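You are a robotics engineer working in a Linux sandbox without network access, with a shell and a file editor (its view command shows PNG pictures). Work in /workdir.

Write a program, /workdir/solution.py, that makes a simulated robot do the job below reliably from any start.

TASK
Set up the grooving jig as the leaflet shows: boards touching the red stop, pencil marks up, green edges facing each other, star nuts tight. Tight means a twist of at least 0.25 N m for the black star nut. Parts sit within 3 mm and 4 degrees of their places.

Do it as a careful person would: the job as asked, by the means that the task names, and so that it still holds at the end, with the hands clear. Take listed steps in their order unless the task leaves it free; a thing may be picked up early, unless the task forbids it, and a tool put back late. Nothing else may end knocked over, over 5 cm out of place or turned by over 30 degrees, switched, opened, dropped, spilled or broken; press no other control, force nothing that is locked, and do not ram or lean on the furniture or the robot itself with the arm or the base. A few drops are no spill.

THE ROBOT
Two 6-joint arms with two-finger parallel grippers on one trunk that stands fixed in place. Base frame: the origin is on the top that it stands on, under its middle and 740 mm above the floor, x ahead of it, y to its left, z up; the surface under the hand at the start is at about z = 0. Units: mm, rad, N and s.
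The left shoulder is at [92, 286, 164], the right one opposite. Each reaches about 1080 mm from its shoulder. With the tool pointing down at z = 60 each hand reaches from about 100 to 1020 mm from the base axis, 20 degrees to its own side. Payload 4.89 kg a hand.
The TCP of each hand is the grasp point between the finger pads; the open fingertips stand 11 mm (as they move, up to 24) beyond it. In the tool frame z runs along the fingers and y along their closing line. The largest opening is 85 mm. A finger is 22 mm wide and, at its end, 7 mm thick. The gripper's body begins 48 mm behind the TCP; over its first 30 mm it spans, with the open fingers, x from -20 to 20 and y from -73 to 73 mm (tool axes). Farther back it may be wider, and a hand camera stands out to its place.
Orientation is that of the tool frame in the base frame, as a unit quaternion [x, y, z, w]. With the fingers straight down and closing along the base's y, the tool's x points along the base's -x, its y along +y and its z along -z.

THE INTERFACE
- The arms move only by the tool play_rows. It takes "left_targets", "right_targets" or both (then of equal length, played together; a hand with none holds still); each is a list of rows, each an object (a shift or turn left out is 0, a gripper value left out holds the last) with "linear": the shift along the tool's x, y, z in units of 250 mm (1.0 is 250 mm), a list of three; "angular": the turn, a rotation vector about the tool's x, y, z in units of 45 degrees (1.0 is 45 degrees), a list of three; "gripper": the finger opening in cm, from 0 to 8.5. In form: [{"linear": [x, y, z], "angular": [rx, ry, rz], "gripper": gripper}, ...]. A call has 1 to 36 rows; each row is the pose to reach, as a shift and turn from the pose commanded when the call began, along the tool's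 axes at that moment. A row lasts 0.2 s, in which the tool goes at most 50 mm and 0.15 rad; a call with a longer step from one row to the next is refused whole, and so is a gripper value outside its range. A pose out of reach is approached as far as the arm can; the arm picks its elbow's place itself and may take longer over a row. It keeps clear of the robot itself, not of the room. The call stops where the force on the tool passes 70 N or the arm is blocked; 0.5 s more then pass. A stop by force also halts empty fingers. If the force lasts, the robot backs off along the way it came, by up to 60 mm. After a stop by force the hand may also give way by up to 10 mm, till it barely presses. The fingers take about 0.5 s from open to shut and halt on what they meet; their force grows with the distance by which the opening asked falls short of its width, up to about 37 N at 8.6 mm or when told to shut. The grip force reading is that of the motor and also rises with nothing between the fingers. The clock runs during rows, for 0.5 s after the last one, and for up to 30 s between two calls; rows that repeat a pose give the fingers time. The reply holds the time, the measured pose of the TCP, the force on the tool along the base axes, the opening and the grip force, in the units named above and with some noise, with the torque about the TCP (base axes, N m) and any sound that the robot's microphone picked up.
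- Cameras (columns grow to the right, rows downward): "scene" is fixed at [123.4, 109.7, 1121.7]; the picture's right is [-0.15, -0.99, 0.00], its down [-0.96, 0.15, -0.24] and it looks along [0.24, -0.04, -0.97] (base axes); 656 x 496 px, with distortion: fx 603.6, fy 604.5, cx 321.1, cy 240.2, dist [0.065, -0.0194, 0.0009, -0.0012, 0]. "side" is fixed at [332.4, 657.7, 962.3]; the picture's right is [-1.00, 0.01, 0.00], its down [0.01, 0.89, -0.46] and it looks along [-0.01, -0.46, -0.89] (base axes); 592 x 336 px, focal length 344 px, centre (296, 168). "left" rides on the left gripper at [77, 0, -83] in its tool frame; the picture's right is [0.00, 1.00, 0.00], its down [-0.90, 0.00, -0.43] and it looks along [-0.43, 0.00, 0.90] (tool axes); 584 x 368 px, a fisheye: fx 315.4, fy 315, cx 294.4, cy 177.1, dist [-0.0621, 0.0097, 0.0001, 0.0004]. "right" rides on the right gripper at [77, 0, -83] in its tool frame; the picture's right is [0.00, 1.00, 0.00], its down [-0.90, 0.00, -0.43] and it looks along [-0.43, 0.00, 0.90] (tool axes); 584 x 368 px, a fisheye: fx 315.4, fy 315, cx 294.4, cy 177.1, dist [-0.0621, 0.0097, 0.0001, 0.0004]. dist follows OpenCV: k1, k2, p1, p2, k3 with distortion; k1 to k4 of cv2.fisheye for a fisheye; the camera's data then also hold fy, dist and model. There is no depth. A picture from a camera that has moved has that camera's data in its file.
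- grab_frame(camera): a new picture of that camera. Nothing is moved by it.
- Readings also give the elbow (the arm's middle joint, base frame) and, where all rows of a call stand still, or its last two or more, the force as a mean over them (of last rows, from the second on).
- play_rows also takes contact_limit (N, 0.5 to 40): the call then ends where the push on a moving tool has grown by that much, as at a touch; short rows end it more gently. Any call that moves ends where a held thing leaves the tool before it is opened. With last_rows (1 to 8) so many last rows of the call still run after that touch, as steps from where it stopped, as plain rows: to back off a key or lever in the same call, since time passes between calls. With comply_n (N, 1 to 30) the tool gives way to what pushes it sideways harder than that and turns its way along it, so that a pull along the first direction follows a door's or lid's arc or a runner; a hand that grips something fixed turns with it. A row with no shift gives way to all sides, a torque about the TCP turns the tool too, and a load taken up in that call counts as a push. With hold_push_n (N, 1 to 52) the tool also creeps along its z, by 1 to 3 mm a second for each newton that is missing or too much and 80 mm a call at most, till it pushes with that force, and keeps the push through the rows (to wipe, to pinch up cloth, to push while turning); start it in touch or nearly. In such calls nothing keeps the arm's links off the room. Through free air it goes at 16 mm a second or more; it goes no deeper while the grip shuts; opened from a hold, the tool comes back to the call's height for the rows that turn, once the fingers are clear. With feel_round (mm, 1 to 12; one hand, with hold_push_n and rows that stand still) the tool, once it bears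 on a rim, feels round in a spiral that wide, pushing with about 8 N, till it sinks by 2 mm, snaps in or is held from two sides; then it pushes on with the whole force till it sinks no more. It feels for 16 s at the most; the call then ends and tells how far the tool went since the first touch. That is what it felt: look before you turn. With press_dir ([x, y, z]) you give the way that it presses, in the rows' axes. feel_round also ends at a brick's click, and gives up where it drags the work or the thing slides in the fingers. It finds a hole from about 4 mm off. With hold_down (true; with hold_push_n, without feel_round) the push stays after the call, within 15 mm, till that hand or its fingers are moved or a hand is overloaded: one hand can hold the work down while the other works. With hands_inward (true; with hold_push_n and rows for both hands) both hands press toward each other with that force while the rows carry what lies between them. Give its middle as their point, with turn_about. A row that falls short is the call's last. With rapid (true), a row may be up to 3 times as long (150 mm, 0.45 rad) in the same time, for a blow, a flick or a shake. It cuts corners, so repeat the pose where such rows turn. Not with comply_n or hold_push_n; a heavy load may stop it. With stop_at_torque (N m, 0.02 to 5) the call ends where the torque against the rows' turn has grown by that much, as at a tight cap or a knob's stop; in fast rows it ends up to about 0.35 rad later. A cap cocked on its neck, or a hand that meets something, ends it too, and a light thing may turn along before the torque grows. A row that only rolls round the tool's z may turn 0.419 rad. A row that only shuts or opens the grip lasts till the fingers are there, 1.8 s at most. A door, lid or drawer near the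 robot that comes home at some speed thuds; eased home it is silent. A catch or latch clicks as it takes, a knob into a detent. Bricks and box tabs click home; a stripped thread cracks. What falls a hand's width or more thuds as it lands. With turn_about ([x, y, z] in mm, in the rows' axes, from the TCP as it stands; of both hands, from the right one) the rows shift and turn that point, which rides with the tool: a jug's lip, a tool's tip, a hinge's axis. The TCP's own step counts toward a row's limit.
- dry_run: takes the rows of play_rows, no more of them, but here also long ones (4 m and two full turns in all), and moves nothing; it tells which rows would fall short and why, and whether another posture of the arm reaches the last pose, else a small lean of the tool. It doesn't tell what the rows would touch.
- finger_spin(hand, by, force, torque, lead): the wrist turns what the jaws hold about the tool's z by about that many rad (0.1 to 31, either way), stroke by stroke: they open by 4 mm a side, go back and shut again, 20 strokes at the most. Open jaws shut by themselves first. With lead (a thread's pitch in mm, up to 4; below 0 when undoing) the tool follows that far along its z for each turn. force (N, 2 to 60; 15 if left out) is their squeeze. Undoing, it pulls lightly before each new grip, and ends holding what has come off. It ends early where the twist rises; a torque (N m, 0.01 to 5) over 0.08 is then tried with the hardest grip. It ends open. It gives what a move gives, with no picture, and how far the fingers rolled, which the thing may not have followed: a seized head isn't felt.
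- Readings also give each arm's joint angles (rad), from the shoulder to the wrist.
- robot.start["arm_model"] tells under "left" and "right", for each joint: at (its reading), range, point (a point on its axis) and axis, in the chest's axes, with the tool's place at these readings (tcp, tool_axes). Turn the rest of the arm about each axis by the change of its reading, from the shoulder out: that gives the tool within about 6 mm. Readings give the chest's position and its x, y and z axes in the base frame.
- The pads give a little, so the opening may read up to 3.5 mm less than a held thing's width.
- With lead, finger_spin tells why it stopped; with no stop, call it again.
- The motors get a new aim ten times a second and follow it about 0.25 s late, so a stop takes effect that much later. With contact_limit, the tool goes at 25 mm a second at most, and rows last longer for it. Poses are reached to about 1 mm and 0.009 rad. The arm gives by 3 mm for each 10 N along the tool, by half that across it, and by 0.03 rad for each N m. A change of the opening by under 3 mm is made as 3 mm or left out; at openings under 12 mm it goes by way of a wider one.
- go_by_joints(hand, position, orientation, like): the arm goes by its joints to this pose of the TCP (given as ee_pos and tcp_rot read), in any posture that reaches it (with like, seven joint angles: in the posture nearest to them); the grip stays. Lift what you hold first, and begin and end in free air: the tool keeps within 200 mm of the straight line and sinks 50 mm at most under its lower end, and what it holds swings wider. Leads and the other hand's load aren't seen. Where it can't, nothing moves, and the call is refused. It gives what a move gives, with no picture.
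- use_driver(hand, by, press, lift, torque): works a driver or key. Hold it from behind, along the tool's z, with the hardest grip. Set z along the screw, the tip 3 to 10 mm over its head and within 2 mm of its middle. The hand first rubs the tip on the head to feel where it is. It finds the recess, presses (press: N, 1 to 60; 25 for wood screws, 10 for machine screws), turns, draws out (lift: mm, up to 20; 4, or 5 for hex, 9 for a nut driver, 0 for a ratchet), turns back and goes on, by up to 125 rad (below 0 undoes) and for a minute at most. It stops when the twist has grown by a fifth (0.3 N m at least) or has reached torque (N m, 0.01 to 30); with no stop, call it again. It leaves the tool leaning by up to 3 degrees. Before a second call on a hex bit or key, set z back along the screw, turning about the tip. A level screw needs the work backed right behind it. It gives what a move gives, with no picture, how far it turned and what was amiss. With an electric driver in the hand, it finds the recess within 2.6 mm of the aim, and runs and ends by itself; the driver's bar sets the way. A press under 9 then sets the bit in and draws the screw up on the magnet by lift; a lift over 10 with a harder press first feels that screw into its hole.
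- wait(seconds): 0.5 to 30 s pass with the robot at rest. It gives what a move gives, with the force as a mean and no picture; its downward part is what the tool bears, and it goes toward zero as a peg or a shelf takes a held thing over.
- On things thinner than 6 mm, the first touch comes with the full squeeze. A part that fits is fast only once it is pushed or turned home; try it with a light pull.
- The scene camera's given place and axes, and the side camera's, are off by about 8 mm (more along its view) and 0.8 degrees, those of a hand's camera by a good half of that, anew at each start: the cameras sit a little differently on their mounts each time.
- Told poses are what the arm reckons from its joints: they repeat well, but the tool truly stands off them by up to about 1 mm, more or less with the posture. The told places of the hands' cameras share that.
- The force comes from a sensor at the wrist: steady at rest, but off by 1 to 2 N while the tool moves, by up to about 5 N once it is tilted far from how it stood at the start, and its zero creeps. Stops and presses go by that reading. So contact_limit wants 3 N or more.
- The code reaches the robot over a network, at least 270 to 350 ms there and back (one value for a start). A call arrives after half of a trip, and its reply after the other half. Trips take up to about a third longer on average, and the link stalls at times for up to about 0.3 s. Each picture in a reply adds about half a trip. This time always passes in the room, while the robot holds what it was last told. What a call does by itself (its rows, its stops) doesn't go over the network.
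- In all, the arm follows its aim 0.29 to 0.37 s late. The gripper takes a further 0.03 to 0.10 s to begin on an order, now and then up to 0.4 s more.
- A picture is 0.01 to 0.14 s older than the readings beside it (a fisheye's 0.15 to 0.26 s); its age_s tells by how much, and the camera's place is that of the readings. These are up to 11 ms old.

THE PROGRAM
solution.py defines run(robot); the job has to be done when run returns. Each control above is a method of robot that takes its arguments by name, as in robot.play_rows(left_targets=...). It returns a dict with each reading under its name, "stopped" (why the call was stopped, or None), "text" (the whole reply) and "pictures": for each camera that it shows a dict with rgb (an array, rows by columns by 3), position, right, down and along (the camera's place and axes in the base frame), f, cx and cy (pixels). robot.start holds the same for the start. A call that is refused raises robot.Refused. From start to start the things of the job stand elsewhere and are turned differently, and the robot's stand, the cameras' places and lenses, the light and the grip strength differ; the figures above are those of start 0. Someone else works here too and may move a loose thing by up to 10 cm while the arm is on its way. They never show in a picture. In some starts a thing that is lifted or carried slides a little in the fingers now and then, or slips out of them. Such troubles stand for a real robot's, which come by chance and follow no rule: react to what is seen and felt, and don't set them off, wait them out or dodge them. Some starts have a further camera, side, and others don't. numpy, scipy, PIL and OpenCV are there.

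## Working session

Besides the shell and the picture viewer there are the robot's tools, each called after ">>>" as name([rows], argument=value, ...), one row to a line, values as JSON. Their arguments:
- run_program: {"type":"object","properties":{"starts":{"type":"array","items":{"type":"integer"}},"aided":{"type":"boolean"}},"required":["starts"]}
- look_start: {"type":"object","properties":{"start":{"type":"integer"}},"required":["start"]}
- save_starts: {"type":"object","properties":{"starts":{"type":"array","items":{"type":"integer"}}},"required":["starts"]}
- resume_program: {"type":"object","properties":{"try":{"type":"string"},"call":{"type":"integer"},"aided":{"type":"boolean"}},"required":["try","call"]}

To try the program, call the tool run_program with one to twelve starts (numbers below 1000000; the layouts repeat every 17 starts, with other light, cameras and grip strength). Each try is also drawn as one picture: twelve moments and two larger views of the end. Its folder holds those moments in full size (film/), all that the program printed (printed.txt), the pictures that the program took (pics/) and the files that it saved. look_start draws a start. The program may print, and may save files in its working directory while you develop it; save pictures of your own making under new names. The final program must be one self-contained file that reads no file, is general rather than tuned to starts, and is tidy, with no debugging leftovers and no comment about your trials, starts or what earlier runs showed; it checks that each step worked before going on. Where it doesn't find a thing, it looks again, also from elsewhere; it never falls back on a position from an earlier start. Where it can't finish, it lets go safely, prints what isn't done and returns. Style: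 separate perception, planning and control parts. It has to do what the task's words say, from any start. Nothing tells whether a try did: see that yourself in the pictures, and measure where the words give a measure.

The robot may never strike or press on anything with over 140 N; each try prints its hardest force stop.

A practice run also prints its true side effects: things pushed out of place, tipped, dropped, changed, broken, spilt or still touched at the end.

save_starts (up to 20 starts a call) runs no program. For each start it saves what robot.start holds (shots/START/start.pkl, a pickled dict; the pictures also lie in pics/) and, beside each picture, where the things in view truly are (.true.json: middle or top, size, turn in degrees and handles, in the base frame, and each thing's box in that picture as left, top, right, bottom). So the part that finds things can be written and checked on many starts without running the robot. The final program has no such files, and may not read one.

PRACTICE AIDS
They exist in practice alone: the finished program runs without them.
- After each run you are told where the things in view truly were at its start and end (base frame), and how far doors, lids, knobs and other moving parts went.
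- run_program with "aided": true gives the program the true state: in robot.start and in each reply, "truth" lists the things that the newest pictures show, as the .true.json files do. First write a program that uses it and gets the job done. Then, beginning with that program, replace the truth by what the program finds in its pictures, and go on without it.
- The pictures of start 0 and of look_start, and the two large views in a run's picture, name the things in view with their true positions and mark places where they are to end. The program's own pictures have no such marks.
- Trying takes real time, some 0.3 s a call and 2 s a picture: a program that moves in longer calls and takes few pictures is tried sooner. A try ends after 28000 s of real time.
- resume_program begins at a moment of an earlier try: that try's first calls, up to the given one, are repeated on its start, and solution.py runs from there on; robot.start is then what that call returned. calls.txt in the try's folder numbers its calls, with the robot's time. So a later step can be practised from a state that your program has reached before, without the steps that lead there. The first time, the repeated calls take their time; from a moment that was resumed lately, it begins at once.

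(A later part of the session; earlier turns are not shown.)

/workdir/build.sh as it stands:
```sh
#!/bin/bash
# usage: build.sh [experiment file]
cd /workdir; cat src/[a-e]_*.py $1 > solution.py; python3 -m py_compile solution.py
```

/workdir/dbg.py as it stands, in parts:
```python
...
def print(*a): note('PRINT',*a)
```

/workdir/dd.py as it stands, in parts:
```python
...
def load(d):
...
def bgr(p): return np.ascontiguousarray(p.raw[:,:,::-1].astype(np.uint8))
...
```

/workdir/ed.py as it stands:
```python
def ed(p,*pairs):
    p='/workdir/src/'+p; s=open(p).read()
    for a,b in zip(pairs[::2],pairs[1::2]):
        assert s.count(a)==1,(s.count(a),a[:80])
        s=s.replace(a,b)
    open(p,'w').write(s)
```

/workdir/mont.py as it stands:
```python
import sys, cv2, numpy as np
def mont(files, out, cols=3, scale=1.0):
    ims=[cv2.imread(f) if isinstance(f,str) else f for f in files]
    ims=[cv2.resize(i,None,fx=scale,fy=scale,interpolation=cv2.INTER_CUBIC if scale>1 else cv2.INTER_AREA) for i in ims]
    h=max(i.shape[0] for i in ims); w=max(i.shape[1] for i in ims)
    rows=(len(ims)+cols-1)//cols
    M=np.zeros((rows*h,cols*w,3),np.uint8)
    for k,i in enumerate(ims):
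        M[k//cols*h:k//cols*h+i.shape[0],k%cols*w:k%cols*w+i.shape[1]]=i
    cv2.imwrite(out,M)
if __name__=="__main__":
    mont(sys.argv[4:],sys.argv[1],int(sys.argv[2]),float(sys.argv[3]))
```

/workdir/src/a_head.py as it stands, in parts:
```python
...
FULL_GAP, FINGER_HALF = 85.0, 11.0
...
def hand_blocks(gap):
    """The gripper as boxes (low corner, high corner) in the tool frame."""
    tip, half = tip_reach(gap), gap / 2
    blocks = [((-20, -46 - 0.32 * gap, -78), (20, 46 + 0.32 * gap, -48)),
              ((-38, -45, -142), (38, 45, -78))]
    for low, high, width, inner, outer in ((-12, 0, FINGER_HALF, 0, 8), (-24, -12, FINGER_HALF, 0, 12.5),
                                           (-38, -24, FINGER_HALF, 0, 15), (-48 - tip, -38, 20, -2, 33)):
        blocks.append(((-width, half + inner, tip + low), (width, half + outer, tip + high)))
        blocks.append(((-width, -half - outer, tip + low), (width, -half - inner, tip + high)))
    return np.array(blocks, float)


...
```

```bash
cd /workdir && grep -h RES runs/018*/log.txt | sort -k2,2n -k4,4n -k3,3n | awk '{printf "%s|", $0; if (NR%2==0) print ""}' | sed 's/RES //g' | head -120
```

```text
-50 -1.5 14 -1.5 30 0.3 3.8 7.9 0.3 21.9 29 21.9 1 1|-50 -1.5 14 -3.0 30 -0.1 1.7 9.1 2.1 10.8 0 14.3 0 0|
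-50 -0.5 14 -3.0 27 0.0 -1.0 2.5 0.2 21.9 40 21.9 1 1|-50 -0.5 14 -3.0 30 -0.1 -0.4 2.0 0.3 22.0 26 22.0 1 1|
-50 -0.5 14 1.5 27 0.1 1.5 4.7 0.2 21.9 33 21.9 1 1|-50 0.7 14 1.5 30 -0.3 -0.7 -1.4 0.5 22.0 26 22.0 1 1|
-50 -1.5 19 0.0 27 0.2 1.7 4.7 0.1 22.0 20 22.0 1 1|-50 -0.5 19 -1.5 27 0.0 -0.4 2.5 0.2 21.9 20 21.9 1 1|
-50 -0.5 19 -1.5 27 0.1 1.6 5.2 0.1 24.0 20 22.4 1 1|-50 -0.5 19 -1.5 30 -0.4 -1.0 1.9 0.2 22.0 19 22.0 1 1|
-50 0.3 19 -3.0 30 0.0 -1.1 -0.6 0.3 21.9 19 21.9 1 1|-50 0.7 19 1.5 27 0.2 1.0 1.6 0.8 21.9 9 19.2 0 0|
-50 0.3 21 -3.0 30 0.0 -1.0 -0.2 0.3 21.9 8 21.9 1 1|-50 0.3 21 3.0 27 0.2 1.8 1.7 0.1 21.9 4 21.9 1 1|
-50 -1.5 22 0.0 30 0.3 4.7 5.7 0.2 22.4 3 22.4 1 1|-50 0.3 22 -1.5 30 -0.3 -2.0 -0.8 0.7 22.4 2 22.4 1 1|
-50 0.7 22 -1.5 30 0.1 1.1 1.2 1.0 21.9 0 21.9 0 0|-42 -1.5 14 0.0 30 -0.5 2.6 5.9 0.6 22.0 26 22.0 1 1|
-42 -1.5 14 1.5 27 0.2 2.3 5.1 0.2 22.0 38 22.0 1 1|-42 -0.5 14 1.5 30 0.0 -0.9 1.4 0.4 22.0 39 22.0 1 1|
-42 0.3 14 -3.0 27 0.0 1.4 1.0 0.2 21.9 32 21.9 1 1|-42 0.3 14 -3.0 30 0.0 1.4 3.0 0.4 21.9 30 21.9 1 1|
-42 0.3 14 0.0 30 -0.2 -1.2 1.4 0.8 22.4 37 22.4 1 1|-42 0.7 14 -1.5 27 0.2 -1.0 -1.0 0.3 22.0 39 22.0 1 1|
-42 -1.5 19 0.0 30 -0.2 2.1 5.2 0.5 22.0 18 22.0 1 1|-42 -1.5 19 3.0 27 0.1 4.1 7.9 0.1 21.9 19 21.9 1 1|
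-42 0.3 19 3.0 27 0.0 -0.7 -0.7 0.2 21.9 19 21.9 1 1|-42 0.7 19 -3.0 30 -0.1 -0.7 -0.8 1.1 22.0 18 22.0 1 0|
-42 0.7 19 -3.0 30 0.0 1.3 1.0 1.0 21.9 18 21.9 1 1|-42 -0.5 21 -3.0 27 0.2 1.2 4.0 0.2 21.9 4 21.9 1 1|
-42 -0.5 21 -3.0 30 -0.2 2.3 2.8 0.4 22.0 5 22.0 1 1|-42 0.3 21 -1.5 27 0.1 -0.4 0.0 0.3 21.9 5 21.9 1 1|
-42 0.3 21 -1.5 30 0.1 -0.3 0.8 0.3 22.0 5 22.0 1 1|-42 0.3 21 1.5 27 0.2 -1.0 -1.3 0.2 22.0 2 22.0 1 1|
-42 0.7 21 3.0 30 -0.1 -1.0 -0.7 1.0 21.9 4 21.9 1 0|-42 0.7 21 3.0 30 -0.1 -1.1 -1.3 1.1 21.9 4 20.8 0 0|
-42 -1.5 22 0.0 30 -0.3 1.7 6.4 0.4 22.0 4 22.0 1 1|-42 -0.5 22 1.5 30 -0.1 -0.4 3.0 0.5 18.9 0 21.9 0 0|
-42 0.3 22 3.0 30 -0.2 -0.9 0.9 0.4 22.0 1 22.0 1 1|-42 0.7 22 -3.0 27 0.5 1.0 1.0 0.7 21.9 0 21.9 0 0|
-35 -1.5 14 -1.5 27 0.1 5.6 5.2 0.5 21.9 32 21.9 1 1|-35 0.3 14 -3.0 27 0.3 -0.7 -1.2 0.4 22.0 39 22.0 1 1|
-35 0.7 14 -3.0 30 -0.0 -0.6 4.2 2.3 14.0 1 14.0 0 0|-35 0.7 14 0.0 27 0.1 0.4 4.0 2.5 13.6 0 13.6 0 0|
-35 -1.5 19 -1.5 30 -0.0 4.3 7.8 0.3 21.9 17 21.9 1 1|-35 -0.5 19 -1.5 30 -0.2 -0.4 2.2 0.5 22.0 19 22.0 1 1|
-35 -0.5 19 1.5 27 0.2 1.2 4.0 0.3 21.9 18 21.9 1 1|-35 0.7 19 -1.5 30 -0.1 -1.4 -1.1 0.9 22.0 17 22.0 1 1|
-35 0.7 19 0.0 27 0.3 1.0 1.0 0.5 21.9 18 21.9 1 1|-35 -1.5 21 0.0 27 0.1 2.3 5.6 0.2 21.9 4 21.9 1 1|
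-35 0.3 21 -1.5 27 0.2 1.2 0.8 0.2 21.9 4 21.9 1 1|-35 0.7 21 -3.0 27 0.2 -1.4 0.5 1.5 21.2 0 20.8 0 0|
-35 -0.5 22 0.0 30 -0.0 0.4 3.8 0.4 22.0 2 22.0 1 1|-35 -0.5 22 1.5 30 0.2 1.3 5.1 0.3 21.9 1 21.9 1 1|
-35 -0.5 22 3.0 30 -0.3 -0.6 1.7 0.4 22.0 1 22.0 1 1|-35 0.3 22 -1.5 30 -0.0 1.4 2.1 0.4 21.9 1 21.9 1 1|
-35 0.3 22 1.5 30 0.1 -1.0 -0.3 0.4 22.0 1 22.0 1 1|-35 0.3 22 3.0 30 -0.0 1.8 2.4 0.3 21.9 0 21.9 1 0|
-35 0.7 22 1.5 30 -0.0 -0.2 -1.0 1.0 21.9 1 21.9 1 1|-30 -1.5 14 -1.5 27 -0.0 2.7 5.0 0.3 22.0 25 22.0 1 1|
-30 -1.5 14 -3.0 27 0.2 3.5 6.3 0.3 21.9 24 21.9 1 1|-30 -1.5 14 -3.0 30 0.1 4.9 3.9 0.3 22.4 39 22.4 1 1|
-30 -1.5 14 3.0 27 0.3 6.6 6.2 0.4 21.9 25 21.9 1 1|-30 0.7 14 1.5 27 0.1 1.0 0.6 1.0 21.9 25 21.9 1 1|
-30 -1.5 19 -1.5 30 -0.0 5.3 5.1 0.4 22.4 19 22.4 1 1|-30 -0.5 19 -3.0 30 -0.0 3.0 3.2 0.3 22.7 17 18.9 0 0|
-30 -0.5 19 -3.0 30 -0.3 -1.1 2.3 0.5 22.0 17 22.0 1 1|-30 -0.5 19 0.0 30 -0.1 -0.3 2.6 0.7 22.0 19 22.0 1 1|
-30 -0.5 19 1.5 30 -0.0 1.5 7.5 2.2 15.6 1 19.6 0 0|-30 0.3 19 -3.0 27 0.2 0.0 -0.3 0.3 21.9 18 21.9 1 1|
-30 0.3 19 -3.0 30 -0.3 -0.8 -0.4 0.5 22.0 18 22.0 1 1|-30 0.3 19 3.0 30 -0.0 0.0 -0.9 0.5 21.9 18 21.9 1 1|
-30 0.7 19 0.0 27 -0.0 -0.6 0.1 0.7 21.6 18 21.6 1 1|-30 -0.5 21 0.0 27 -0.0 -0.4 1.6 0.3 22.0 2 22.0 1 1|
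-30 0.3 21 1.5 27 0.2 -0.2 -0.4 0.3 22.0 4 22.0 1 1|-30 0.7 21 1.5 30 -0.2 -0.2 0.0 0.8 21.9 3 21.9 1 1|
-30 0.7 22 -3.0 27 -0.1 -0.5 -0.1 1.1 22.0 0 22.0 0 0|-20 0.3 14 -3.0 30 0.1 0.7 0.7 0.5 21.9 25 21.9 1 1|
-20 -1.5 19 -3.0 27 0.1 2.8 5.3 0.2 22.0 19 22.0 1 1|-20 -1.5 19 1.5 27 -0.0 3.0 2.2 2.2 18.9 0 18.9 0 0|
-20 0.7 19 -3.0 30 -0.2 0.1 2.8 2.1 19.2 0 19.2 0 0|-20 0.7 19 3.0 27 0.2 0.6 0.7 1.1 21.2 20 19.6 0 0|
-20 -1.5 21 -3.0 27 -0.0 3.4 3.4 0.2 22.0 4 22.0 1 1|-20 -1.5 21 3.0 30 -0.1 3.5 7.7 0.4 21.9 5 21.9 1 1|
-20 -0.5 21 0.0 30 -0.2 0.4 2.5 0.5 22.0 3 22.0 1 1|-20 -0.5 21 1.5 30 -0.3 1.9 3.6 0.6 22.0 3 22.0 1 1|
-20 0.3 21 -3.0 27 0.2 0.6 1.4 0.3 21.3 0 21.3 0 0|-20 0.3 21 -3.0 27 0.2 1.0 1.8 0.4 22.4 4 22.4 1 0|
-20 0.3 21 0.0 27 0.1 0.7 1.0 0.3 21.9 4 21.9 1 1|-20 0.3 21 0.0 30 0.1 0.2 0.4 0.5 23.5 18 23.5 0 0|
-20 0.7 21 3.0 27 0.1 -0.5 -0.4 1.1 21.6 1 20.8 0 0|-20 -0.5 22 -1.5 27 0.1 0.3 2.8 0.2 22.0 1 22.0 1 1|
-20 0.3 22 0.0 27 0.2 -0.1 -0.5 0.3 22.0 2 22.0 1 1|-20 0.7 22 -3.0 30 -0.0 -0.6 -0.5 1.1 22.4 0 22.4 0 0|
-20 0.7 22 0.0 27 0.3 -0.5 -0.4 1.1 21.6 0 21.6 0 0|-20 0.7 22 3.0 27 0.1 0.4 0.5 1.1 21.9 0 21.9 0 0|
0 -1.5 14 -3.0 30 -0.2 3.1 3.0 2.7 13.9 0 13.9 0 0|0 -1.5 14 0.0 30 -0.1 3.0 10.4 2.6 13.9 0 13.9 0 0|
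0 -0.5 14 -1.5 30 0.2 1.0 9.4 2.4 13.5 0 13.5 0 0|0 -0.5 14 -3.0 30 -0.1 0.5 8.2 2.6 13.6 0 13.6 0 0|
0 -0.5 14 0.0 30 -0.1 0.7 8.4 2.4 14.4 0 14.4 0 0|0 -0.5 14 1.5 27 0.0 0.7 8.0 2.5 13.6 0 13.6 0 0|
0 -0.5 14 3.0 30 -0.1 2.9 9.7 2.6 14.4 1 14.4 0 0|0 0.3 14 0.0 27 0.2 0.8 5.9 2.3 13.6 1 13.6 0 0|
0 0.3 14 3.0 27 0.3 0.7 6.5 2.2 13.5 1 13.5 0 0|0 0.7 14 -3.0 30 -0.1 0.4 5.2 2.7 14.4 0 14.0 0 0|
0 0.7 14 0.0 27 0.1 0.3 3.6 2.3 13.9 0 13.9 0 0|0 0.7 14 0.0 27 0.2 0.1 5.2 2.2 13.5 0 13.5 0 0|
0 0.7 14 0.0 27 0.2 0.9 4.0 2.3 13.6 0 13.6 0 0|0 0.7 14 0.0 27 0.3 0.4 5.3 2.4 14.0 0 14.0 0 0|
0 -1.5 19 -3.0 30 -0.2 2.6 8.9 2.0 19.6 0 19.2 0 0|0 -1.5 19 3.0 27 0.0 2.8 9.1 1.8 19.6 2 19.2 0 0|
0 -1.5 19 3.0 27 0.2 2.8 8.7 2.2 16.8 4 19.6 0 0|0 -0.5 19 -3.0 30 -0.1 1.4 1.2 2.6 19.2 0 19.2 0 0|
0 -0.5 19 1.5 30 0.0 0.7 8.2 2.3 19.7 3 18.9 0 0|0 0.3 19 -3.0 27 0.2 0.7 5.7 2.2 19.2 2 18.9 0 0|
0 0.3 19 3.0 27 0.2 0.7 5.2 2.5 18.8 0 18.8 0 0|0 0.7 19 -3.0 30 -0.1 0.1 3.3 2.4 18.9 0 18.9 0 0|
0 0.7 19 1.5 30 -0.1 -0.1 3.4 2.5 19.6 0 19.6 0 0|0 0.7 19 1.5 30 -0.1 1.0 5.4 2.4 18.8 0 18.8 0 0|
0 0.7 19 3.0 30 -0.1 -0.1 2.8 2.4 18.8 0 18.8 0 0|0 -1.5 21 0.0 27 0.0 3.4 2.1 1.9 21.2 0 21.2 0 0|
0 -1.5 21 1.5 27 0.3 3.1 7.5 1.2 21.2 1 20.8 0 0|0 -0.5 21 -1.5 27 0.0 3.0 6.5 2.0 20.5 3 19.7 0 0|
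0 -0.5 21 0.0 27 0.4 0.4 5.4 1.3 21.2 0 21.2 0 0|0 -0.5 21 3.0 30 -0.1 0.5 6.9 1.8 20.7 0 20.7 0 0|
0 -0.5 21 3.0 30 0.0 0.6 5.9 1.2 21.2 1 21.2 0 0|0 0.3 21 -1.5 27 0.1 0.3 3.7 1.6 21.6 2 21.2 0 0|
0 0.3 21 -1.5 30 -0.1 0.0 3.8 1.5 21.6 0 21.2 0 0|0 0.3 21 -3.0 30 -0.1 0.2 5.0 1.9 20.7 0 20.7 0 0|
0 0.3 21 0.0 30 0.2 0.6 2.3 0.4 21.9 1 21.3 0 0|0 0.3 21 3.0 27 0.2 0.6 4.7 2.0 20.7 0 20.7 0 0|
0 -1.5 22 -3.0 27 0.3 3.1 6.6 0.3 21.9 3 21.9 1 0|0 -0.5 22 0.0 30 -0.1 0.1 7.7 2.5 17.7 0 21.6 0 0|
0 -0.5 22 1.5 27 0.1 0.3 5.3 1.1 22.0 1 22.0 0 0|0 -0.5 22 1.5 27 0.3 0.5 3.4 0.2 21.9 0 21.9 0 0|
0 -0.5 22 1.5 30 -0.1 0.5 2.1 0.5 22.4 1 22.0 0 0|0 -0.5 22 3.0 30 -0.2 0.6 2.9 1.0 21.6 1 21.6 0 0|
0 0.3 22 -3.0 27 0.0 0.4 1.5 0.4 22.0 1 21.6 0 0|0 0.3 22 -3.0 30 -0.3 0.0 1.4 0.5 21.9 1 21.9 1 0|
0 0.3 22 0.0 27 0.1 0.2 4.3 1.7 21.3 2 20.8 0 0|0 0.3 22 1.5 30 0.0 0.5 2.9 1.0 21.9 0 21.9 0 0|
0 0.3 22 1.5 30 0.0 0.5 3.0 1.1 21.6 0 21.6 0 0|0 0.3 22 3.0 27 0.1 0.9 4.6 1.8 21.9 0 21.9 0 0|
0 0.7 22 -1.5 30 -0.2 0.3 2.0 1.8 21.9 0 21.9 0 0|20 -1.5 14 -1.5 30 -0.1 2.9 5.4 0.5 21.9 36 21.9 1 1|
20 -1.5 14 1.5 27 -0.0 2.8 10.3 2.4 12.0 0 14.8 0 0|20 -1.5 14 1.5 27 -0.0 3.8 6.5 0.4 22.0 26 22.0 1 1|
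20 0.3 14 -1.5 30 -0.1 1.1 0.1 0.4 22.0 26 22.0 1 1|20 0.3 14 -1.5 30 -0.3 1.0 1.4 0.5 22.0 26 22.0 1 1|
20 0.3 14 0.0 30 -0.3 1.5 1.2 0.5 22.0 26 22.0 1 1|20 0.7 14 -3.0 27 -0.0 0.5 0.6 0.4 22.0 39 22.0 1 1|
20 0.7 14 -3.0 27 0.1 0.0 2.6 2.2 13.5 0 13.5 0 0|20 -1.5 19 3.0 27 -0.0 4.2 6.9 0.2 22.0 17 22.0 1 1|
20 -0.5 19 3.0 27 -0.0 0.9 3.2 0.3 22.0 18 22.0 1 1|20 -1.5 21 1.5 27 0.1 3.3 2.4 0.1 22.0 3 22.0 1 1|
20 -0.5 21 0.0 30 -0.1 0.5 2.8 0.5 22.0 4 22.0 1 1|20 -0.5 21 0.0 30 0.2 0.7 3.2 0.4 22.4 3 21.9 1 1|
20 -0.5 21 3.0 27 0.1 1.1 3.9 0.3 22.0 1 22.0 1 1|20 0.3 21 1.5 27 0.2 0.3 0.0 0.4 21.6 0 21.6 0 0|
20 0.3 21 1.5 30 -0.2 1.4 2.8 0.5 22.0 3 22.0 1 1|20 0.7 21 -3.0 27 -0.0 -0.2 1.0 1.3 20.8 0 20.8 0 0|
20 0.7 21 1.5 30 -0.1 -0.7 -0.6 1.0 21.9 2 21.9 1 1|20 -0.5 22 -3.0 27 0.2 1.2 3.3 0.2 22.4 1 22.0 0 0|
20 -0.5 22 3.0 30 0.1 0.4 3.7 0.5 21.9 1 21.9 1 1|20 0.3 22 -3.0 30 -0.2 0.7 2.6 0.7 22.0 0 22.0 0 0|
20 0.7 22 -1.5 30 -0.1 0.8 0.8 0.7 22.0 0 21.6 0 0|20 0.7 22 1.5 27 0.4 0.7 0.6 0.5 21.9 1 21.6 0 0|
30 -1.5 14 1.5 30 0.1 4.7 4.7 0.5 21.9 37 21.9 1 1|30 0.3 14 -1.5 30 -0.1 0.5 0.5 0.5 21.9 32 21.9 1 1|
30 0.3 14 0.0 27 0.1 0.3 0.2 0.3 21.9 32 21.9 1 1|30 0.3 14 1.5 30 0.1 0.3 0.4 0.5 21.9 32 21.9 1 1|
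30 0.7 14 3.0 27 0.3 -0.1 2.5 2.3 13.5 0 13.5 0 0|30 -0.5 19 -1.5 27 0.1 0.4 7.0 2.1 15.9 0 19.2 0 0|
30 -0.5 19 -1.5 30 -0.1 1.4 4.0 0.5 22.0 18 22.0 1 1|30 0.7 19 -3.0 30 -0.2 0.8 0.9 1.1 21.6 18 21.6 1 1|
30 0.3 21 1.5 30 0.2 0.5 0.3 0.3 21.9 3 21.9 1 1|30 0.7 21 1.5 27 0.2 1.3 1.2 0.8 21.6 1 21.2 0 0|
30 -1.5 22 3.0 27 0.2 3.3 6.1 0.2 22.4 15 22.4 1 0|30 -0.5 22 -3.0 27 0.2 0.6 3.4 0.2 22.4 1 22.4 1 1|
30 0.3 22 3.0 27 -0.1 1.4 2.7 0.3 22.0 1 22.0 1 1|35 -1.5 14 1.5 30 -0.1 3.7 6.7 0.5 22.0 38 22.0 1 1|
35 -1.5 14 3.0 30 -0.2 5.8 6.3 0.5 22.0 38 22.0 1 1|35 -0.5 14 0.0 30 -0.1 2.0 4.3 0.5 22.0 26 22.0 1 1|
35 -0.5 14 0.0 30 -0.2 2.2 4.7 0.5 22.0 26 22.0 1 1|35 0.3 14 0.0 27 -0.0 1.3 1.2 0.3 22.0 38 22.0 1 1|
35 -0.5 19 3.0 27 -0.1 4.1 4.3 0.2 22.0 18 22.0 1 1|35 0.3 19 -3.0 30 0.1 0.2 4.8 1.9 16.7 2 18.9 0 0|
35 -1.5 21 -3.0 30 -0.3 5.5 7.6 0.5 22.0 5 22.0 1 1|35 -1.5 21 1.5 27 0.2 2.4 4.6 0.2 21.9 37 21.9 0 0|
35 -0.5 21 0.0 27 0.1 0.0 2.4 0.2 21.9 3 21.9 1 1|35 0.3 21 -1.5 27 0.1 -0.2 0.4 0.2 21.9 5 21.9 1 1|
35 0.3 21 -1.5 30 -0.0 1.5 2.9 0.4 22.0 3 22.0 1 1|35 0.3 21 -3.0 30 -0.0 0.3 2.0 0.7 21.6 0 21.3 0 0|
35 0.3 21 1.5 27 -0.0 0.0 0.8 0.2 21.9 2 21.9 1 1|35 0.3 21 3.0 30 -0.1 2.0 2.7 0.4 22.0 4 22.0 1 1|
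35 0.7 21 1.5 30 0.2 -0.6 2.2 1.6 21.2 1 20.7 0 0|35 -0.5 22 1.5 30 -0.2 1.9 4.5 0.4 22.0 1 22.0 1 1|
35 0.7 22 -1.5 30 -0.3 1.4 1.6 0.7 22.0 1 22.0 1 1|
```

```bash
cd /workdir && grep -n "look" runs/021_start99/log.txt | tail -1; python3 - <<'E'
from dd import *
pics,T,ex=load('021_start99')
n=len(pics)-1
print(n)
for k,t in T[-1:]:
    for x in t:
        if 'maple' in x['name']: print(x)
cv2.imwrite('v/a.png',cv2.resize(bgr(pics[n]),None,fx=2,fy=2,interpolation=cv2.INTER_CUBIC))
E
grep -n "def pencil_marks_show" -A22 src/b_percep.py
```

```text
1351:  #764 look right pic280 <300.10 129.40 204.70 y179.92 t147.48>
280
{'name': 'penciled maple board', 'centre': [306.0, 130.0, 26.0], 'yaw': -90.0, 'tilt': 0}
{'name': 'penciled maple board', 'centre': [254.0, 130.0, 26.0], 'yaw': -90.0, 'tilt': 180}
479:def pencil_marks_show(picture, board):
480-    """Whether darker bands cross the top of the board at their even spacing."""
481-    along = np.arange(-4 * PENCIL_SPACING, 4 * PENCIL_SPACING)
482-    pixels = picture.project(carry(board, np.stack(np.meshgrid(along, np.arange(-18, 19, 3), [0]), -1)[:, :, 0]))
483-    colours = sample(picture.rgb, pixels)
484-    wood = (likeness(colours, "maple") > 0.05).mean(0) > 0.9
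485-    brightness = np.log(colours.mean((0, 2)) + 1)
486-    dips = (ndimage.median_filter(brightness, 21) - brightness).reshape(8, -1)
487-    folded = (dips * wood.reshape(8, -1)).sum(0) / np.maximum(wood.reshape(8, -1).sum(0), 1)
488-    return ndimage.uniform_filter1d(folded, 5, mode="wrap").max() > 0.02
489-
490-
491-def right_way_round(kind, pictures, pose):
492-    return pose @ level(yaw=np.pi) if kind.mark and mark_contrast(kind, pictures, pose) < 0 else pose
493-
494-
495-def fit_lying(kind, pictures, guess):
496-    """Fits a flat part that lies on the table or, failing that, on top of something."""
497-    flat = level(*guess[:2, 3], kind.thickness, yaw_of(guess))
498-    fits = [fit_flat(kind, pictures, flat, (10, 10, 1e-3, 1e-5, 1e-5, 0.06), (10, 5, 2.5, 2.5))]
499-    if fits[0][1] < 0.7:
500-        starts = [guess] + [shifted(flat, rise * UP) @ rigid(turn=(0, slope / kind.length, 0)) for rise, slope in
501-                            ((18, 0), (34, 0), (50, 0), (14, 28), (14, -28), (28, 56), (28, -56), (42, 36), (42, -36))]
```

View /workdir/v/a.png

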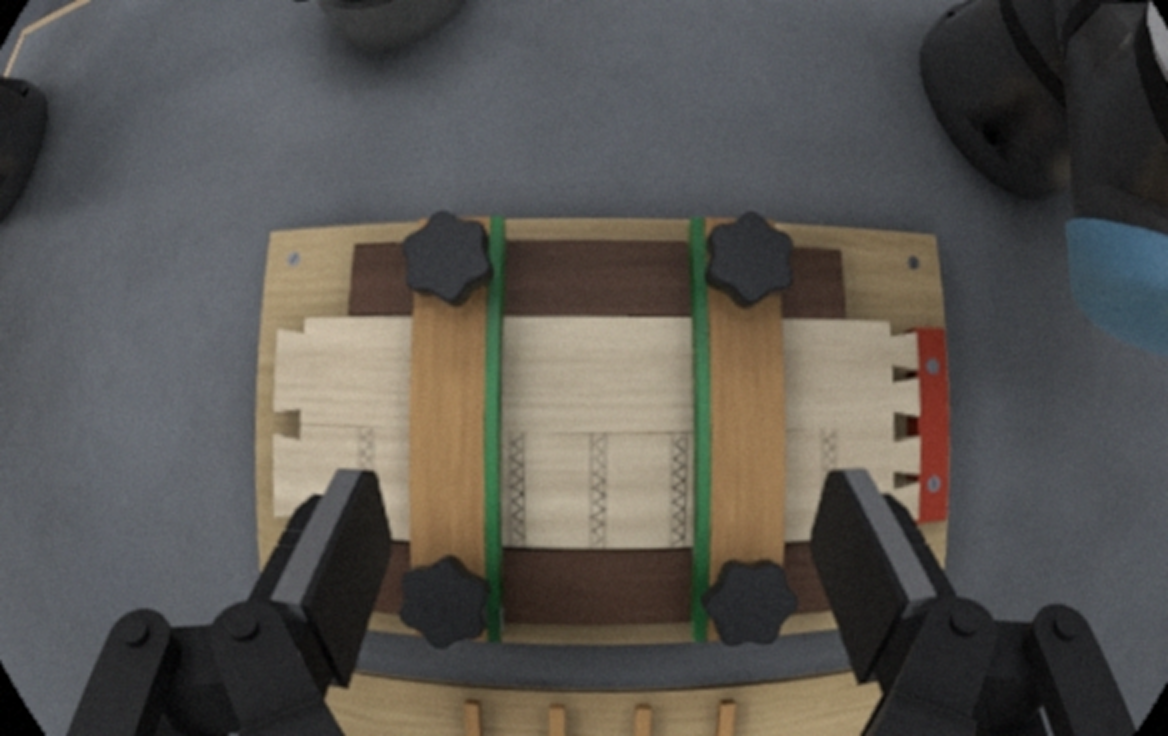

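```bash
cd /workdir && grep -E "NOWAY|STOCK|> take|PRINT|> examine|leant" runs/021_start89/log.txt | tail -32 | sed -E 's/STOCK.*(asher.*asher.*)$/STOCK \1/' | cut -c1-190; grep -B3 -h leant runs/021*/log.txt | cut -c1-250; cat t_noway.py
```

```text
> examine washer<525.04 -215.83 19.57 y15.42 t2.69>
> take Grip(right washer<524.91 -215.93 20.13 y-115.89 t0.00> hold<0.00 0.00 19.20 y-60.00 t180.00> o42)
PRINT washer 3: INJECTED drop
STOCK asher(450 -224 5 y-142 t10) asher(560 74 36 y-87 t0)
> examine washer<560.49 74.49 35.96 y-86.85 t0.15>
PRINT washer 3: the washer is not where it was
STOCK asher(451 -225 2 y110 t1) asher(317 -181 48 y169 t1)
> examine washer<316.61 -180.71 47.94 y169.09 t0.78>
> take Grip(right washer<316.16 -180.56 49.22 y142.06 t0.00> hold<6.81 -0.00 26.73 y180.00 t140.00> o30)
PRINT washer 3: stopped in row 20 (right hand): the held thing left the tool; the commanded pose is now the measured one
STOCK asher(11 -109 5 y-85 t3) asher(451 -225 2 y110 t1)
> examine washer<451.22 -225.12 1.61 y110.24 t1.08>
> take Grip(right washer<450.49 -224.15 2.71 y-42.19 t0.00> hold<2.88 1.66 27.59 y-150.00 t158.00> o30)
PRINT washer 3: the washer is not where it was
STOCK asher(451 -224 3 y-150 t2) asher(15 -106 10 y28 t2)
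> examine washer<14.72 -105.80 9.59 y28.38 t1.53>
NOWAY right <299.30 -720.00 400.70 y134.20 t179.64> <-27.58 -148.32 118.59 y-134.87 t180.00>
PRINT washer 3: there is no free way for the arm
STOCK asher(451 -224 2 y95 t2) asher(13 -111 11 y145 t2)
> examine washer<12.58 -110.80 10.86 y145.43 t2.05>
NOWAY right <298.90 -719.70 399.30 y134.10 t179.74> <-1.24 -169.18 119.86 y-103.36 t180.00>
PRINT washer 3: there is no free way for the arm
STOCK asher(451 -224 3 y121 t0) asher(13 -111 11 y145 t2)
> examine washer<12.58 -110.80 10.86 y145.43 t2.05>
> take Grip(right washer<9.81 -108.02 3.33 y-123.45 t0.00> hold<-3.40 5.90 26.73 y-60.00 t140.00> o30)
PRINT washer 3: the fingers did not get hold of the washer
STOCK asher(451 -224 3 y-96 t0) asher(17 -96 32 y-151 t3)
> examine washer<17.24 -96.37 32.10 y-151.33 t2.64>
NOWAY right <300.00 -719.80 402.30 y134.20 t179.84> <-21.55 -142.11 141.10 y-130.34 t180.00>
PRINT washer 3: there is no free way for the arm
PRINT Not done: washer 3, washer 4, star nut 1, star nut 2, star nut 3, star nut 4, the last check
PRINT cpu 422 s, 309 MB
> lay left, <-8.00 32.50 16.00 y-0.00 t0.00>
> line_up left, <-8.00 32.50 16.00 y-0.00 t0.00>, 40, 0.70
  #52 t153.6  l 36r  <198.50 -38.70 126.40 y-94.14 t178.58> F [-0.9  0.1 -1.8] T [-0.05 -0.11 -0.03] gap 51.9 36.7 
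      TEXT the left upper arm leant on something, up to 5 N
import sys,time
from dd import *
import pickle
st=pickle.load(open(glob.glob('shots/*/start.pkl')[0],'rb'))
for r in records(sys.argv[1]):
    if r[0]=='noway':
        _,n,side,aim,goal,hg,gap,grip,things,balls=r
        arm=S.ArmModel(st['arm_model'][side],st['chest position'])
        obs=S.Boxes([(np.eye(4),S.Scene.TABLE)]+things)
        for g in (hg,gap):
            sp=S.Space(arm,obs,balls,g); t=time.time(); w=sp.route(aim,goal)
            print(n,side,g,sp.clearance([aim,goal]),w and [x[:3,3] for x in w],time.time()-t)
```

```bash
cd /workdir && f=$(grep -l leant runs/021*/log.txt); echo $f; n=$(grep -n leant $f | cut -d: -f1); sed -n "$((n-17)),$((n+6))p" $f | sed -E 's/ T \[[^]]*\]//' | cut -c1-220; grep -l leant runs/*/log.txt
```

```text
runs/021_start111/log.txt
  = measure_lying board, (pic16, pic17), <260.37 242.02 16.00 y178.96 t0.00> -> <260.62 241.88 16.00 y178.92 t0.00> 0.1s
> take Grip(left board<260.62 241.88 16.00 y178.92 t0.00> hold<-15.00 0.00 11.00 y180.00 t180.00> o70)
  #44 t134.6  l 36r  <275.30 241.50 128.40 y-1.15 t179.84> F [-0.5 -0.3 -0.3] gap 70.4 0.1 
  #45 look left pic18 <275.30 241.50 128.40 y-1.15 t179.84>
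  = measure_again board, pic18, <260.62 241.88 16.00 y178.92 t0.00> -> <260.66 241.95 16.00 y178.89 t0.00> 0.0s
  #46 t136.9  l 4r  <275.40 241.60 55.30 y-1.03 t179.84> F [-1.1 -0.5  0.2] gap 70.4 0.1 
  #47 look left pic19 <275.40 241.60 55.30 y-1.03 t179.84>
  = measure_again board, pic19, <260.66 241.95 16.00 y178.89 t0.00> -> <260.65 241.69 16.00 y178.90 t0.00> 0.0s
  #48 t140.3  l 9r {'contact_limit': 4.0} <275.90 241.40 27.20 y-1.03 t179.84> F [0.  0.2 0.2] gap 70.4 0.0 
  #49 t141.9  l 2r  <275.70 241.40 27.40 y-1.03 t179.74> F [-0.6  0.2  0.7] gap 51.9 36.7 
  #50 t144.2  l 7r  <276.20 241.10 127.70 y-1.03 t179.42> F [ 3.7 -1.5 -3.9] gap 51.9 36.5 
  #51 look left pic20 <276.20 241.10 127.70 y-1.03 t179.42>
  = fit_held_flat board, pic20, <261.31 241.39 116.09 y178.90 t0.80> -> (<261.22 241.45 117.01 y179.05 t1.67>, 1.00) 0.0s
< take left
> lay left, <-8.00 32.50 16.00 y-0.00 t0.00>
> line_up left, <-8.00 32.50 16.00 y-0.00 t0.00>, 40, 0.70
  #52 t153.6  l 36r  <198.50 -38.70 126.40 y-94.14 t178.58> F [-0.9  0.1 -1.8] gap 51.9 36.7 
      TEXT the left upper arm leant on something, up to 5 N
  #53 t154.9  l 2r  <197.20 -43.00 127.00 y-90.33 t178.40> F [-0.7  0.  -1.6] gap 51.9 37.6 
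  #54 look left pic21 <197.20 -43.00 127.00 y-90.33 t178.40>
  = fit_held_flat board, pic21, <197.27 -27.65 116.84 y89.76 t0.65> -> (<197.46 -27.64 116.32 y89.59 t0.90>, 0.97) 0.0s
  = fit_jig <-0.01 -0.02 -0.22 y0.05 t0.01>
  #55 t157.1  l 3r  <197.30 -43.10 84.60 y-89.84 t179.23> F [-0.4  0.5 -1.6] gap 51.9 37.4 
  #56 look left pic22 <197.30 -43.10 84.60 y-89.84 t179.23>
runs/013_start81/log.txt
runs/019_start100/log.txt
runs/021_start111/log.txt
```

```bash
cd /workdir && rm -rf src_ctx7 && cp -r src src_ctx7 && cat t_plan2.py && python3 - <<'E'
from ed import ed
ed('a_head.py','''    for low, high, width, inner, outer in ((-12, 0, FINGER_HALF, 0, 8), (-24, -12, FINGER_HALF, 0, 12.5),
                                           (-38, -24, FINGER_HALF, 0, 15), (-48 - tip, -38, 20, -2, 33)):''',
'''    for low, high, width, inner, outer in ((-5, 0, FINGER_HALF, 0, 7.5), (-24, -5, FINGER_HALF, 0, 13),
                                           (-38, -24, FINGER_HALF, 0, 15), (-48 - tip, -38, 20, -2, 33)):''')
E
./build.sh; time python3 t_plan2.py "list(range(17))" 2>&1 | tail -40 | cut -c1-220
```

```text
import sys
from t_plan import *
st=pickle.load(open('shots/0/start.pkl','rb'))
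NF=pickle.load(open('nutfits.pkl','rb'))
def f(p): return '(%d,%d y%d t%d)'%(*p[:2,3],np.degrees(yaw_of(p)),np.degrees(tilt_of(p)))
for s in eval(sys.argv[1]):
    sc=scene_of(s); T=[t for t in truth(s) if t['centre'][1]<680]
    for p in sc.parts:
        t=min(T,key=lambda t:length(np.array(t['centre'][:2])-p.pose[:2,3])+50*(p.kind is HARDWARE_BOARD))
        if p.kind is NUT and t['tilt']:
            R=level(yaw=np.radians(t['yaw']))@rigid(turn=(0,np.radians(t['tilt']),0)); p.pose=shifted(R,t['centre']-carry(R,(0,0,-12.5)))
            p.pose=shifted(p.pose,max(0,-NUT.underside(p.pose))*UP)
    for p in sc.parts:
        if p.kind is HARDWARE_BOARD: p.pose[2,3]=9
        if p.kind is WASHER: p.pose[2,3]=19
        if p.kind is NUT:
            for s_,t,pose,_ in NF:
                if s_%17==s and length(carry(pose,(0,0,-12.5))-carry(p.pose,(0,0,-12.5)))<8 and t['tilt']: p.pose=pose
    pl=Planner(sc,{k:ArmModel(st['arm_model'][k],st['chest position']) for k in('left','right')}); out=[]; t0=time.time()
    for slot in sc.slots:
        k=slot.kind
        rel=shifted(slot.pose,{BOARD:(-8.5,6.5*np.sign(slot.pose[1,3]),0),STRIP:(0,0,11.5),WASHER:(0,0,5)}.get(k,(0,0,0)))
        places=[sc.jig@rel@level(yaw=t) for t in slot.turns]; o=''
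        if not sc.loose(k): out.append('none'); continue
        for n in range(5):
            p=pl.handiest(sc.loose(k),places); plan=pl.transfer(p,places)
            if plan:
                sl=np.degrees(slant_of(plan[0].tool_at(p.pose)))
                o+=plan[0].side[0]+('/%d'%sl if sl>1 else '')+('' if plan[0].opening-k.width>15 else '.%d'%(plan[0].opening-k.width)); pl.working=plan[0].side; break
            plan=pl.regrip(p,places)
            if not plan: o+='FAIL'+f(p.pose)+str(p.pose[:3,2]); pickle.dump((sc,p),open('/tmp/fail_%d_%d.pkl'%(s,p.pose[1,3]),'wb')); break
            g=plan[0]; o+='[%s%s s%d>%s s%d]'%(g.side[0],f(p.pose),np.degrees(slant_of(g.tool_at(p.pose))),f(plan[1]),np.degrees(slant_of(g.tool_at(plan[1])))); p.pose=plan[1]
        sc.occupy(slot,p); p.pose=sc.jig@(level(*rel[:2,3],16) if k is BOARD else slot.pose)
        if slot is sc.slots[1]:
            for _ in range(1):
              for sl_,start,travel,gap in pl.squaring_pushes(.8):
                ok=pl.fingertips_at(sc.jig@start,gap,True)
                if ok and slant_of(ok[1])>.01: o+='push%d'%np.degrees(slant_of(ok[1]))
                if not ok: o+='NOPUSH'
                sc.note_push(sl_,start)
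        out.append(o)
    print(s,'%.0fs'%(time.time()-t0),' '.join(out),flush=True)
Still running in the background as job /tmp/bash_jobs.1000/c25aa58903c3 (pid 5929).
```

```bash
cd /workdir && cat /tmp/bash_jobs.1000/c25aa58903c3/stdout; ps aux | grep t_plan2 | head -3; sed -n 380,556p src/b_percep.py
```

```text
import sys
from t_plan import *
st=pickle.load(open('shots/0/start.pkl','rb'))
NF=pickle.load(open('nutfits.pkl','rb'))
def f(p): return '(%d,%d y%d t%d)'%(*p[:2,3],np.degrees(yaw_of(p)),np.degrees(tilt_of(p)))
for s in eval(sys.argv[1]):
    sc=scene_of(s); T=[t for t in truth(s) if t['centre'][1]<680]
    for p in sc.parts:
        t=min(T,key=lambda t:length(np.array(t['centre'][:2])-p.pose[:2,3])+50*(p.kind is HARDWARE_BOARD))
        if p.kind is NUT and t['tilt']:
            R=level(yaw=np.radians(t['yaw']))@rigid(turn=(0,np.radians(t['tilt']),0)); p.pose=shifted(R,t['centre']-carry(R,(0,0,-12.5)))
            p.pose=shifted(p.pose,max(0,-NUT.underside(p.pose))*UP)
    for p in sc.parts:
        if p.kind is HARDWARE_BOARD: p.pose[2,3]=9
        if p.kind is WASHER: p.pose[2,3]=19
        if p.kind is NUT:
            for s_,t,pose,_ in NF:
                if s_%17==s and length(carry(pose,(0,0,-12.5))-carry(p.pose,(0,0,-12.5)))<8 and t['tilt']: p.pose=pose
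    pl=Planner(sc,{k:ArmModel(st['arm_model'][k],st['chest position']) for k in('left','right')}); out=[]; t0=time.time()
    for slot in sc.slots:
        k=slot.kind
        rel=shifted(slot.pose,{BOARD:(-8.5,6.5*np.sign(slot.pose[1,3]),0),STRIP:(0,0,11.5),WASHER:(0,0,5)}.get(k,(0,0,0)))
        places=[sc.jig@rel@level(yaw=t) for t in slot.turns]; o=''
        if not sc.loose(k): out.append('none'); continue
        for n in range(5):
            p=pl.handiest(sc.loose(k),places); plan=pl.transfer(p,places)
            if plan:
                sl=np.degrees(slant_of(plan[0].tool_at(p.pose)))
                o+=plan[0].side[0]+('/%d'%sl if sl>1 else '')+('' if plan[0].opening-k.width>15 else '.%d'%(plan[0].opening-k.width)); pl.working=plan[0].side; break
            plan=pl.regrip(p,places)
            if not plan: o+='FAIL'+f(p.pose)+str(p.pose[:3,2]); pickle.dump((sc,p),open('/tmp/fail_%d_%d.pkl'%(s,p.pose[1,3]),'wb')); break
            g=plan[0]; o+='[%s%s s%d>%s s%d]'%(g.side[0],f(p.pose),np.degrees(slant_of(g.tool_at(p.pose))),f(plan[1]),np.degrees(slant_of(g.tool_at(plan[1])))); p.pose=plan[1]
        sc.occupy(slot,p); p.pose=sc.jig@(level(*rel[:2,3],16) if k is BOARD else slot.pose)
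        if slot is sc.slots[1]:
            for _ in range(1):
              for sl_,start,travel,gap in pl.squaring_pushes(.8):
                ok=pl.fingertips_at(sc.jig@start,gap,True)
                if ok and slant_of(ok[1])>.01: o+='push%d'%np.degrees(slant_of(ok[1]))
                if not ok: o+='NOPUSH'
                sc.note_push(sl_,start)
        out.append(o)
    print(s,'%.0fs'%(time.time()-t0),' '.join(out),flush=True)
agent     5960  0.0  0.0   4320  2688 ?        S    09:24   0:00 grep t_plan2
def slab_patches(material, half_length, half_width):
    """A rectangle of the material with none of it along its sides or beyond its ends."""
    return [(material, box_test(half_length, half_width), 0.6),
            (material, lambda x, y: (abs(x) <= half_length) & (abs(abs(y) - half_width - 8) <= 4), -0.25),
            (material, lambda x, y: (abs(y) <= half_width) & (abs(abs(x) - half_length - 8) <= 6), -0.15)]


def table_brightness(rgb, seen):
    """How bright the grey table is in these colours, or would be, judged by the wood."""
    brightness = rgb.mean(-1)
    values = np.r_[brightness[seen & (likeness(rgb, "grey") > 0.5)],
                   brightness[seen & (likeness(rgb, "plywood") > 0.5)] / 1.31]
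    return np.percentile(values, 60) if len(values) else 128.0


def paper_likeness(rgb, seen):
    pale = length(hue_of(rgb) - (2, 5)) < 9
    return pale * np.clip((rgb.mean(-1) / table_brightness(rgb, seen) - 1.05) / 0.15, 0, 1)


def find_jig(pictures):
    stop = ("red", box_test((STOP_BACK - STOP_FACE) / 2, STOP_HALF, ((STOP_FACE + STOP_BACK) / 2, 0)), 0.4)
    found = Mosaic(pictures, JIG_TOP, cell=4).find(slab_patches("plywood", *JIG_HALF) + [stop], JIG_HALF, 2 * np.pi, 0.75, 1)
    return found[0] if found else None


def find_leaflet(pictures, jig):
    """The middle of the leaflet's lower edge; its x points away from the robot."""
    half = LEAFLET_WIDTH / 2
    patches = [("paper", box_test(8, half, (10, 0)), 0.4), ("paper", box_test(8, half, (-10, 0)), -0.4),
               ("paper", lambda x, y: (abs(x - 10) <= 8) & (abs(abs(y) - half - 14) <= 10), -0.2)]
    mosaic = Mosaic(pictures, 0.0, jig[:2, 3] + (260, 0), (150, 520))
    found = mosaic.find(patches, (50, half), np.radians(24), 0.3, 1, np.radians(1))
    return found[0] if found else None


# ---------------------------------------------------------------------------- flat parts

def flat_edges(kind, flush):
    """The edges that run along the part, and those that tell how far along it lies; no side shows of a `flush` part."""
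    half, side = kind.length / 2, kind.width / 2
    corners = rectangle(-half, half, side)
    if kind is BOARD:
        corners = [(-half, -21), (-144.2, -19), (-144.2, -side), (144.2, -side), (144.2, -19), (half, -21)]
        corners += [(x, -y) for x, y in corners[::-1]]
    if kind is RAIL:
        corners[:2] = [(x, y + GREEN_BAND) for x, y in corners[:2]]
    outline = outline_edges(corners, 0, kind.material, 4)
    outline.solid_below = outline.outward[:, 1] > -0.5 if kind is RAIL else not flush
    lengthwise = abs(outline.along[:, 0]) > 0.7
    model = [outline.only(lengthwise), outline.only(~lengthwise)]
    if kind.hole_offset:
        centres = [(-kind.hole_offset, 0, 0), (kind.hole_offset, 0, 0)]
        model.append(circle_edges(centres, HOLE_RADIUS, kind.material, hole=True, count=24))
    return model


def fit_flat(kind, pictures, guess, spreads, reaches, covers=(), flush=False):
    """Moves `guess` till the part's edges lie on those in the pictures, where the parts in `covers` don't hide them.

    `spreads` tell how far it may shift along and turn about its own axes.
    Returns the pose and the share of its edges that were found there."""
    def place(values):
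        return guess @ rigid(values[:3], values[3:])

    model, values = flat_edges(kind, flush), np.zeros(6)
    hidden = [cover_of(picture, covers) for picture in pictures]
    for reach in reaches:
        groups = [[seek_edges(picture, place(values), edges, reach, cover) for picture, cover in zip(pictures, hidden)]
                  for edges in model]
        values, _ = solve_robustly(sum(groups, []), place, (values, np.zeros(6)), np.array(spreads), max(reach / 4, 0.5))
    pose = place(values)
    counts = np.array([np.sum([((abs(one.misses(pose)) < 1.2).sum(), one.sought) for one in group], 0) for group in groups])
    weights = np.minimum(counts[:, 1], 8) * (2, 1, 1)[:len(counts)]
    shares = counts[:, 0] / np.maximum(counts[:, 1], 1)
    lengthwise = max(shares[1:]) if counts[1, 1] >= 8 else 1.0
    return pose, min(weights @ shares / max(weights.sum(), 16), 0.2 + 1.5 * lengthwise)


def mark_contrast(kind, pictures, pose):
    """Above zero if the part lies the way round that `pose` says, below if the other way; zero if that can't be seen."""
    material, spots = kind.mark
    sides = []
    for turn in (0, np.pi):
        points = carry(pose @ level(yaw=turn), spots)
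        total = weights = 0.0
        for picture in pictures:
            pixels = picture.project(points)
            weight = sample(picture.clear, pixels) * unit(picture.eye - points)[:, 2] ** 4 / length(picture.eye - points) ** 2
            colours = sample(picture.rgb, pixels)
            shows = likeness(colours, material)
            if material == kind.material:
                beside = np.maximum(*(sample(picture.rgb, picture.project(points + side * pose[:3, 1])).mean(-1) for side in (-10, 10)))
                shows = np.clip((colours.mean(-1) / (beside + 1) - 0.6) / 0.3, 0, 1)
            total, weights = total + (weight * shows).sum(), weights + weight.sum()
        sides.append(total / weights if weights > 0 else 0.5)
    return sides[0] - sides[1]


def pencil_marks_show(picture, board):
    """Whether darker bands cross the top of the board at their even spacing."""
    along = np.arange(-4 * PENCIL_SPACING, 4 * PENCIL_SPACING)
    pixels = picture.project(carry(board, np.stack(np.meshgrid(along, np.arange(-18, 19, 3), [0]), -1)[:, :, 0]))
    colours = sample(picture.rgb, pixels)
    wood = (likeness(colours, "maple") > 0.05).mean(0) > 0.9
    brightness = np.log(colours.mean((0, 2)) + 1)
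    dips = (ndimage.median_filter(brightness, 21) - brightness).reshape(8, -1)
    folded = (dips * wood.reshape(8, -1)).sum(0) / np.maximum(wood.reshape(8, -1).sum(0), 1)
    return ndimage.uniform_filter1d(folded, 5, mode="wrap").max() > 0.02


def right_way_round(kind, pictures, pose):
    return pose @ level(yaw=np.pi) if kind.mark and mark_contrast(kind, pictures, pose) < 0 else pose


def fit_lying(kind, pictures, guess):
    """Fits a flat part that lies on the table or, failing that, on top of something."""
    flat = level(*guess[:2, 3], kind.thickness, yaw_of(guess))
    fits = [fit_flat(kind, pictures, flat, (10, 10, 1e-3, 1e-5, 1e-5, 0.06), (10, 5, 2.5, 2.5))]
    if fits[0][1] < 0.7:
        starts = [guess] + [shifted(flat, rise * UP) @ rigid(turn=(0, slope / kind.length, 0)) for rise, slope in
                            ((18, 0), (34, 0), (50, 0), (14, 28), (14, -28), (28, 56), (28, -56), (42, 36), (42, -36))]
        for start in starts:
            pose, share = fit_flat(kind, pictures, start, (15, 15, 10, 0.15, 0.1, 0.08), (24, 12, 6, 3, 2.5))
            fits.append((pose, share - 0.05))
    return max(fits, key=lambda fit: fit[1])


def find_flat(kind, pictures, count, height, **region):
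    """Up to `count` parts of this kind with their tops near `height`: (pose, how well it shows) pairs."""
    half = (kind.length / 2, kind.width / 2 - (GREEN_BAND / 2 if kind is RAIL else 0))
    found = []
    for pose in Mosaic(pictures, height, **region).find(slab_patches(kind.material, *half), half, np.pi, 0.35, count):
        views = [picture for picture in pictures if picture.sees(carry(pose, [(x, 0, 0) for x in (-60, 0, 60)])).any()]
        if kind is RAIL:
            ways = [pose @ level(yaw=turn) @ level(y=-GREEN_BAND / 2) for turn in (0, np.pi)]
            fits = [fit for fit in (fit_lying(kind, views, way) for way in ways) if mark_contrast(kind, views, fit[0]) > 0.2]
        else:
            fits = [fit_lying(kind, views, pose)] if views else []
        found += [(right_way_round(kind, views, pose), share) for pose, share in sorted(fits, key=lambda fit: -fit[1])[:1]]
    return found


def fit_held_flat(kind, picture, guess):
    """Fits a flat part between the fingers, where it may have slid or swung."""
    def fit(start):
        return fit_flat(kind, [picture], start, (6, 1.5, 2.5, 0.01, 0.06, 0.012), (12, 6, 3, 2.5))

    best = fit(guess)
    if best[1] < 0.7:
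        pads = picture.tool @ rigid((0, 0, tip_reach(kind.width) - 5))
        for swing, slide in itertools.product(np.radians(np.arange(-35, 36, 7)), (0, -14, 14, -30, 30)):
            pose, share = fit(pads @ rigid(turn=(0, swing, 0)) @ inverse(pads) @ guess @ level(x=slide))
            best = max(best, (pose, share - 0.05), key=lambda fit: fit[1])
    return best


def cover_of(picture, parts, margin=3):
    """True at the pixels that these parts hide."""
    masks = [picture.covered_by(part.pose, [part.kind.block], margin) for part in parts]
    return np.any(masks, 0) if masks else np.zeros(picture.raw.shape[:2], bool)


def fit_jig(picture, guess, parts):
    """The jig's pose in one picture, with these parts in or over it."""
    stack = [part.pose[2, 3] - guess[2, 3] for part in parts if part.placed and part.kind.hole_offset]
    foot = max(stack, default=0)
    hidden = cover_of(picture, parts)
    over_studs = cover_of(picture, [part for part in parts if not part.placed or part.kind is NUT])
    pose, values = guess, np.zeros(6)
    for reach in (5, 2.5, 2.5):
        sightings = [seek_edges(picture, pose, edges, reach, hidden) for edges in JIG_EDGES]
        sightings.append(seek_edges(picture, pose, stud_edges(carry(inverse(pose), picture.eye), foot), reach, over_studs))
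        values, _ = solve_robustly(sightings, lambda v: guess @ rigid(v[:3], v[3:]), (values, np.zeros(6)),
                                   np.array((1, 1, 0.5, 0.001, 0.001, 0.004)), max(reach / 4, 0.5))
        pose = guess @ rigid(values[:3], values[3:])
    return pose
```

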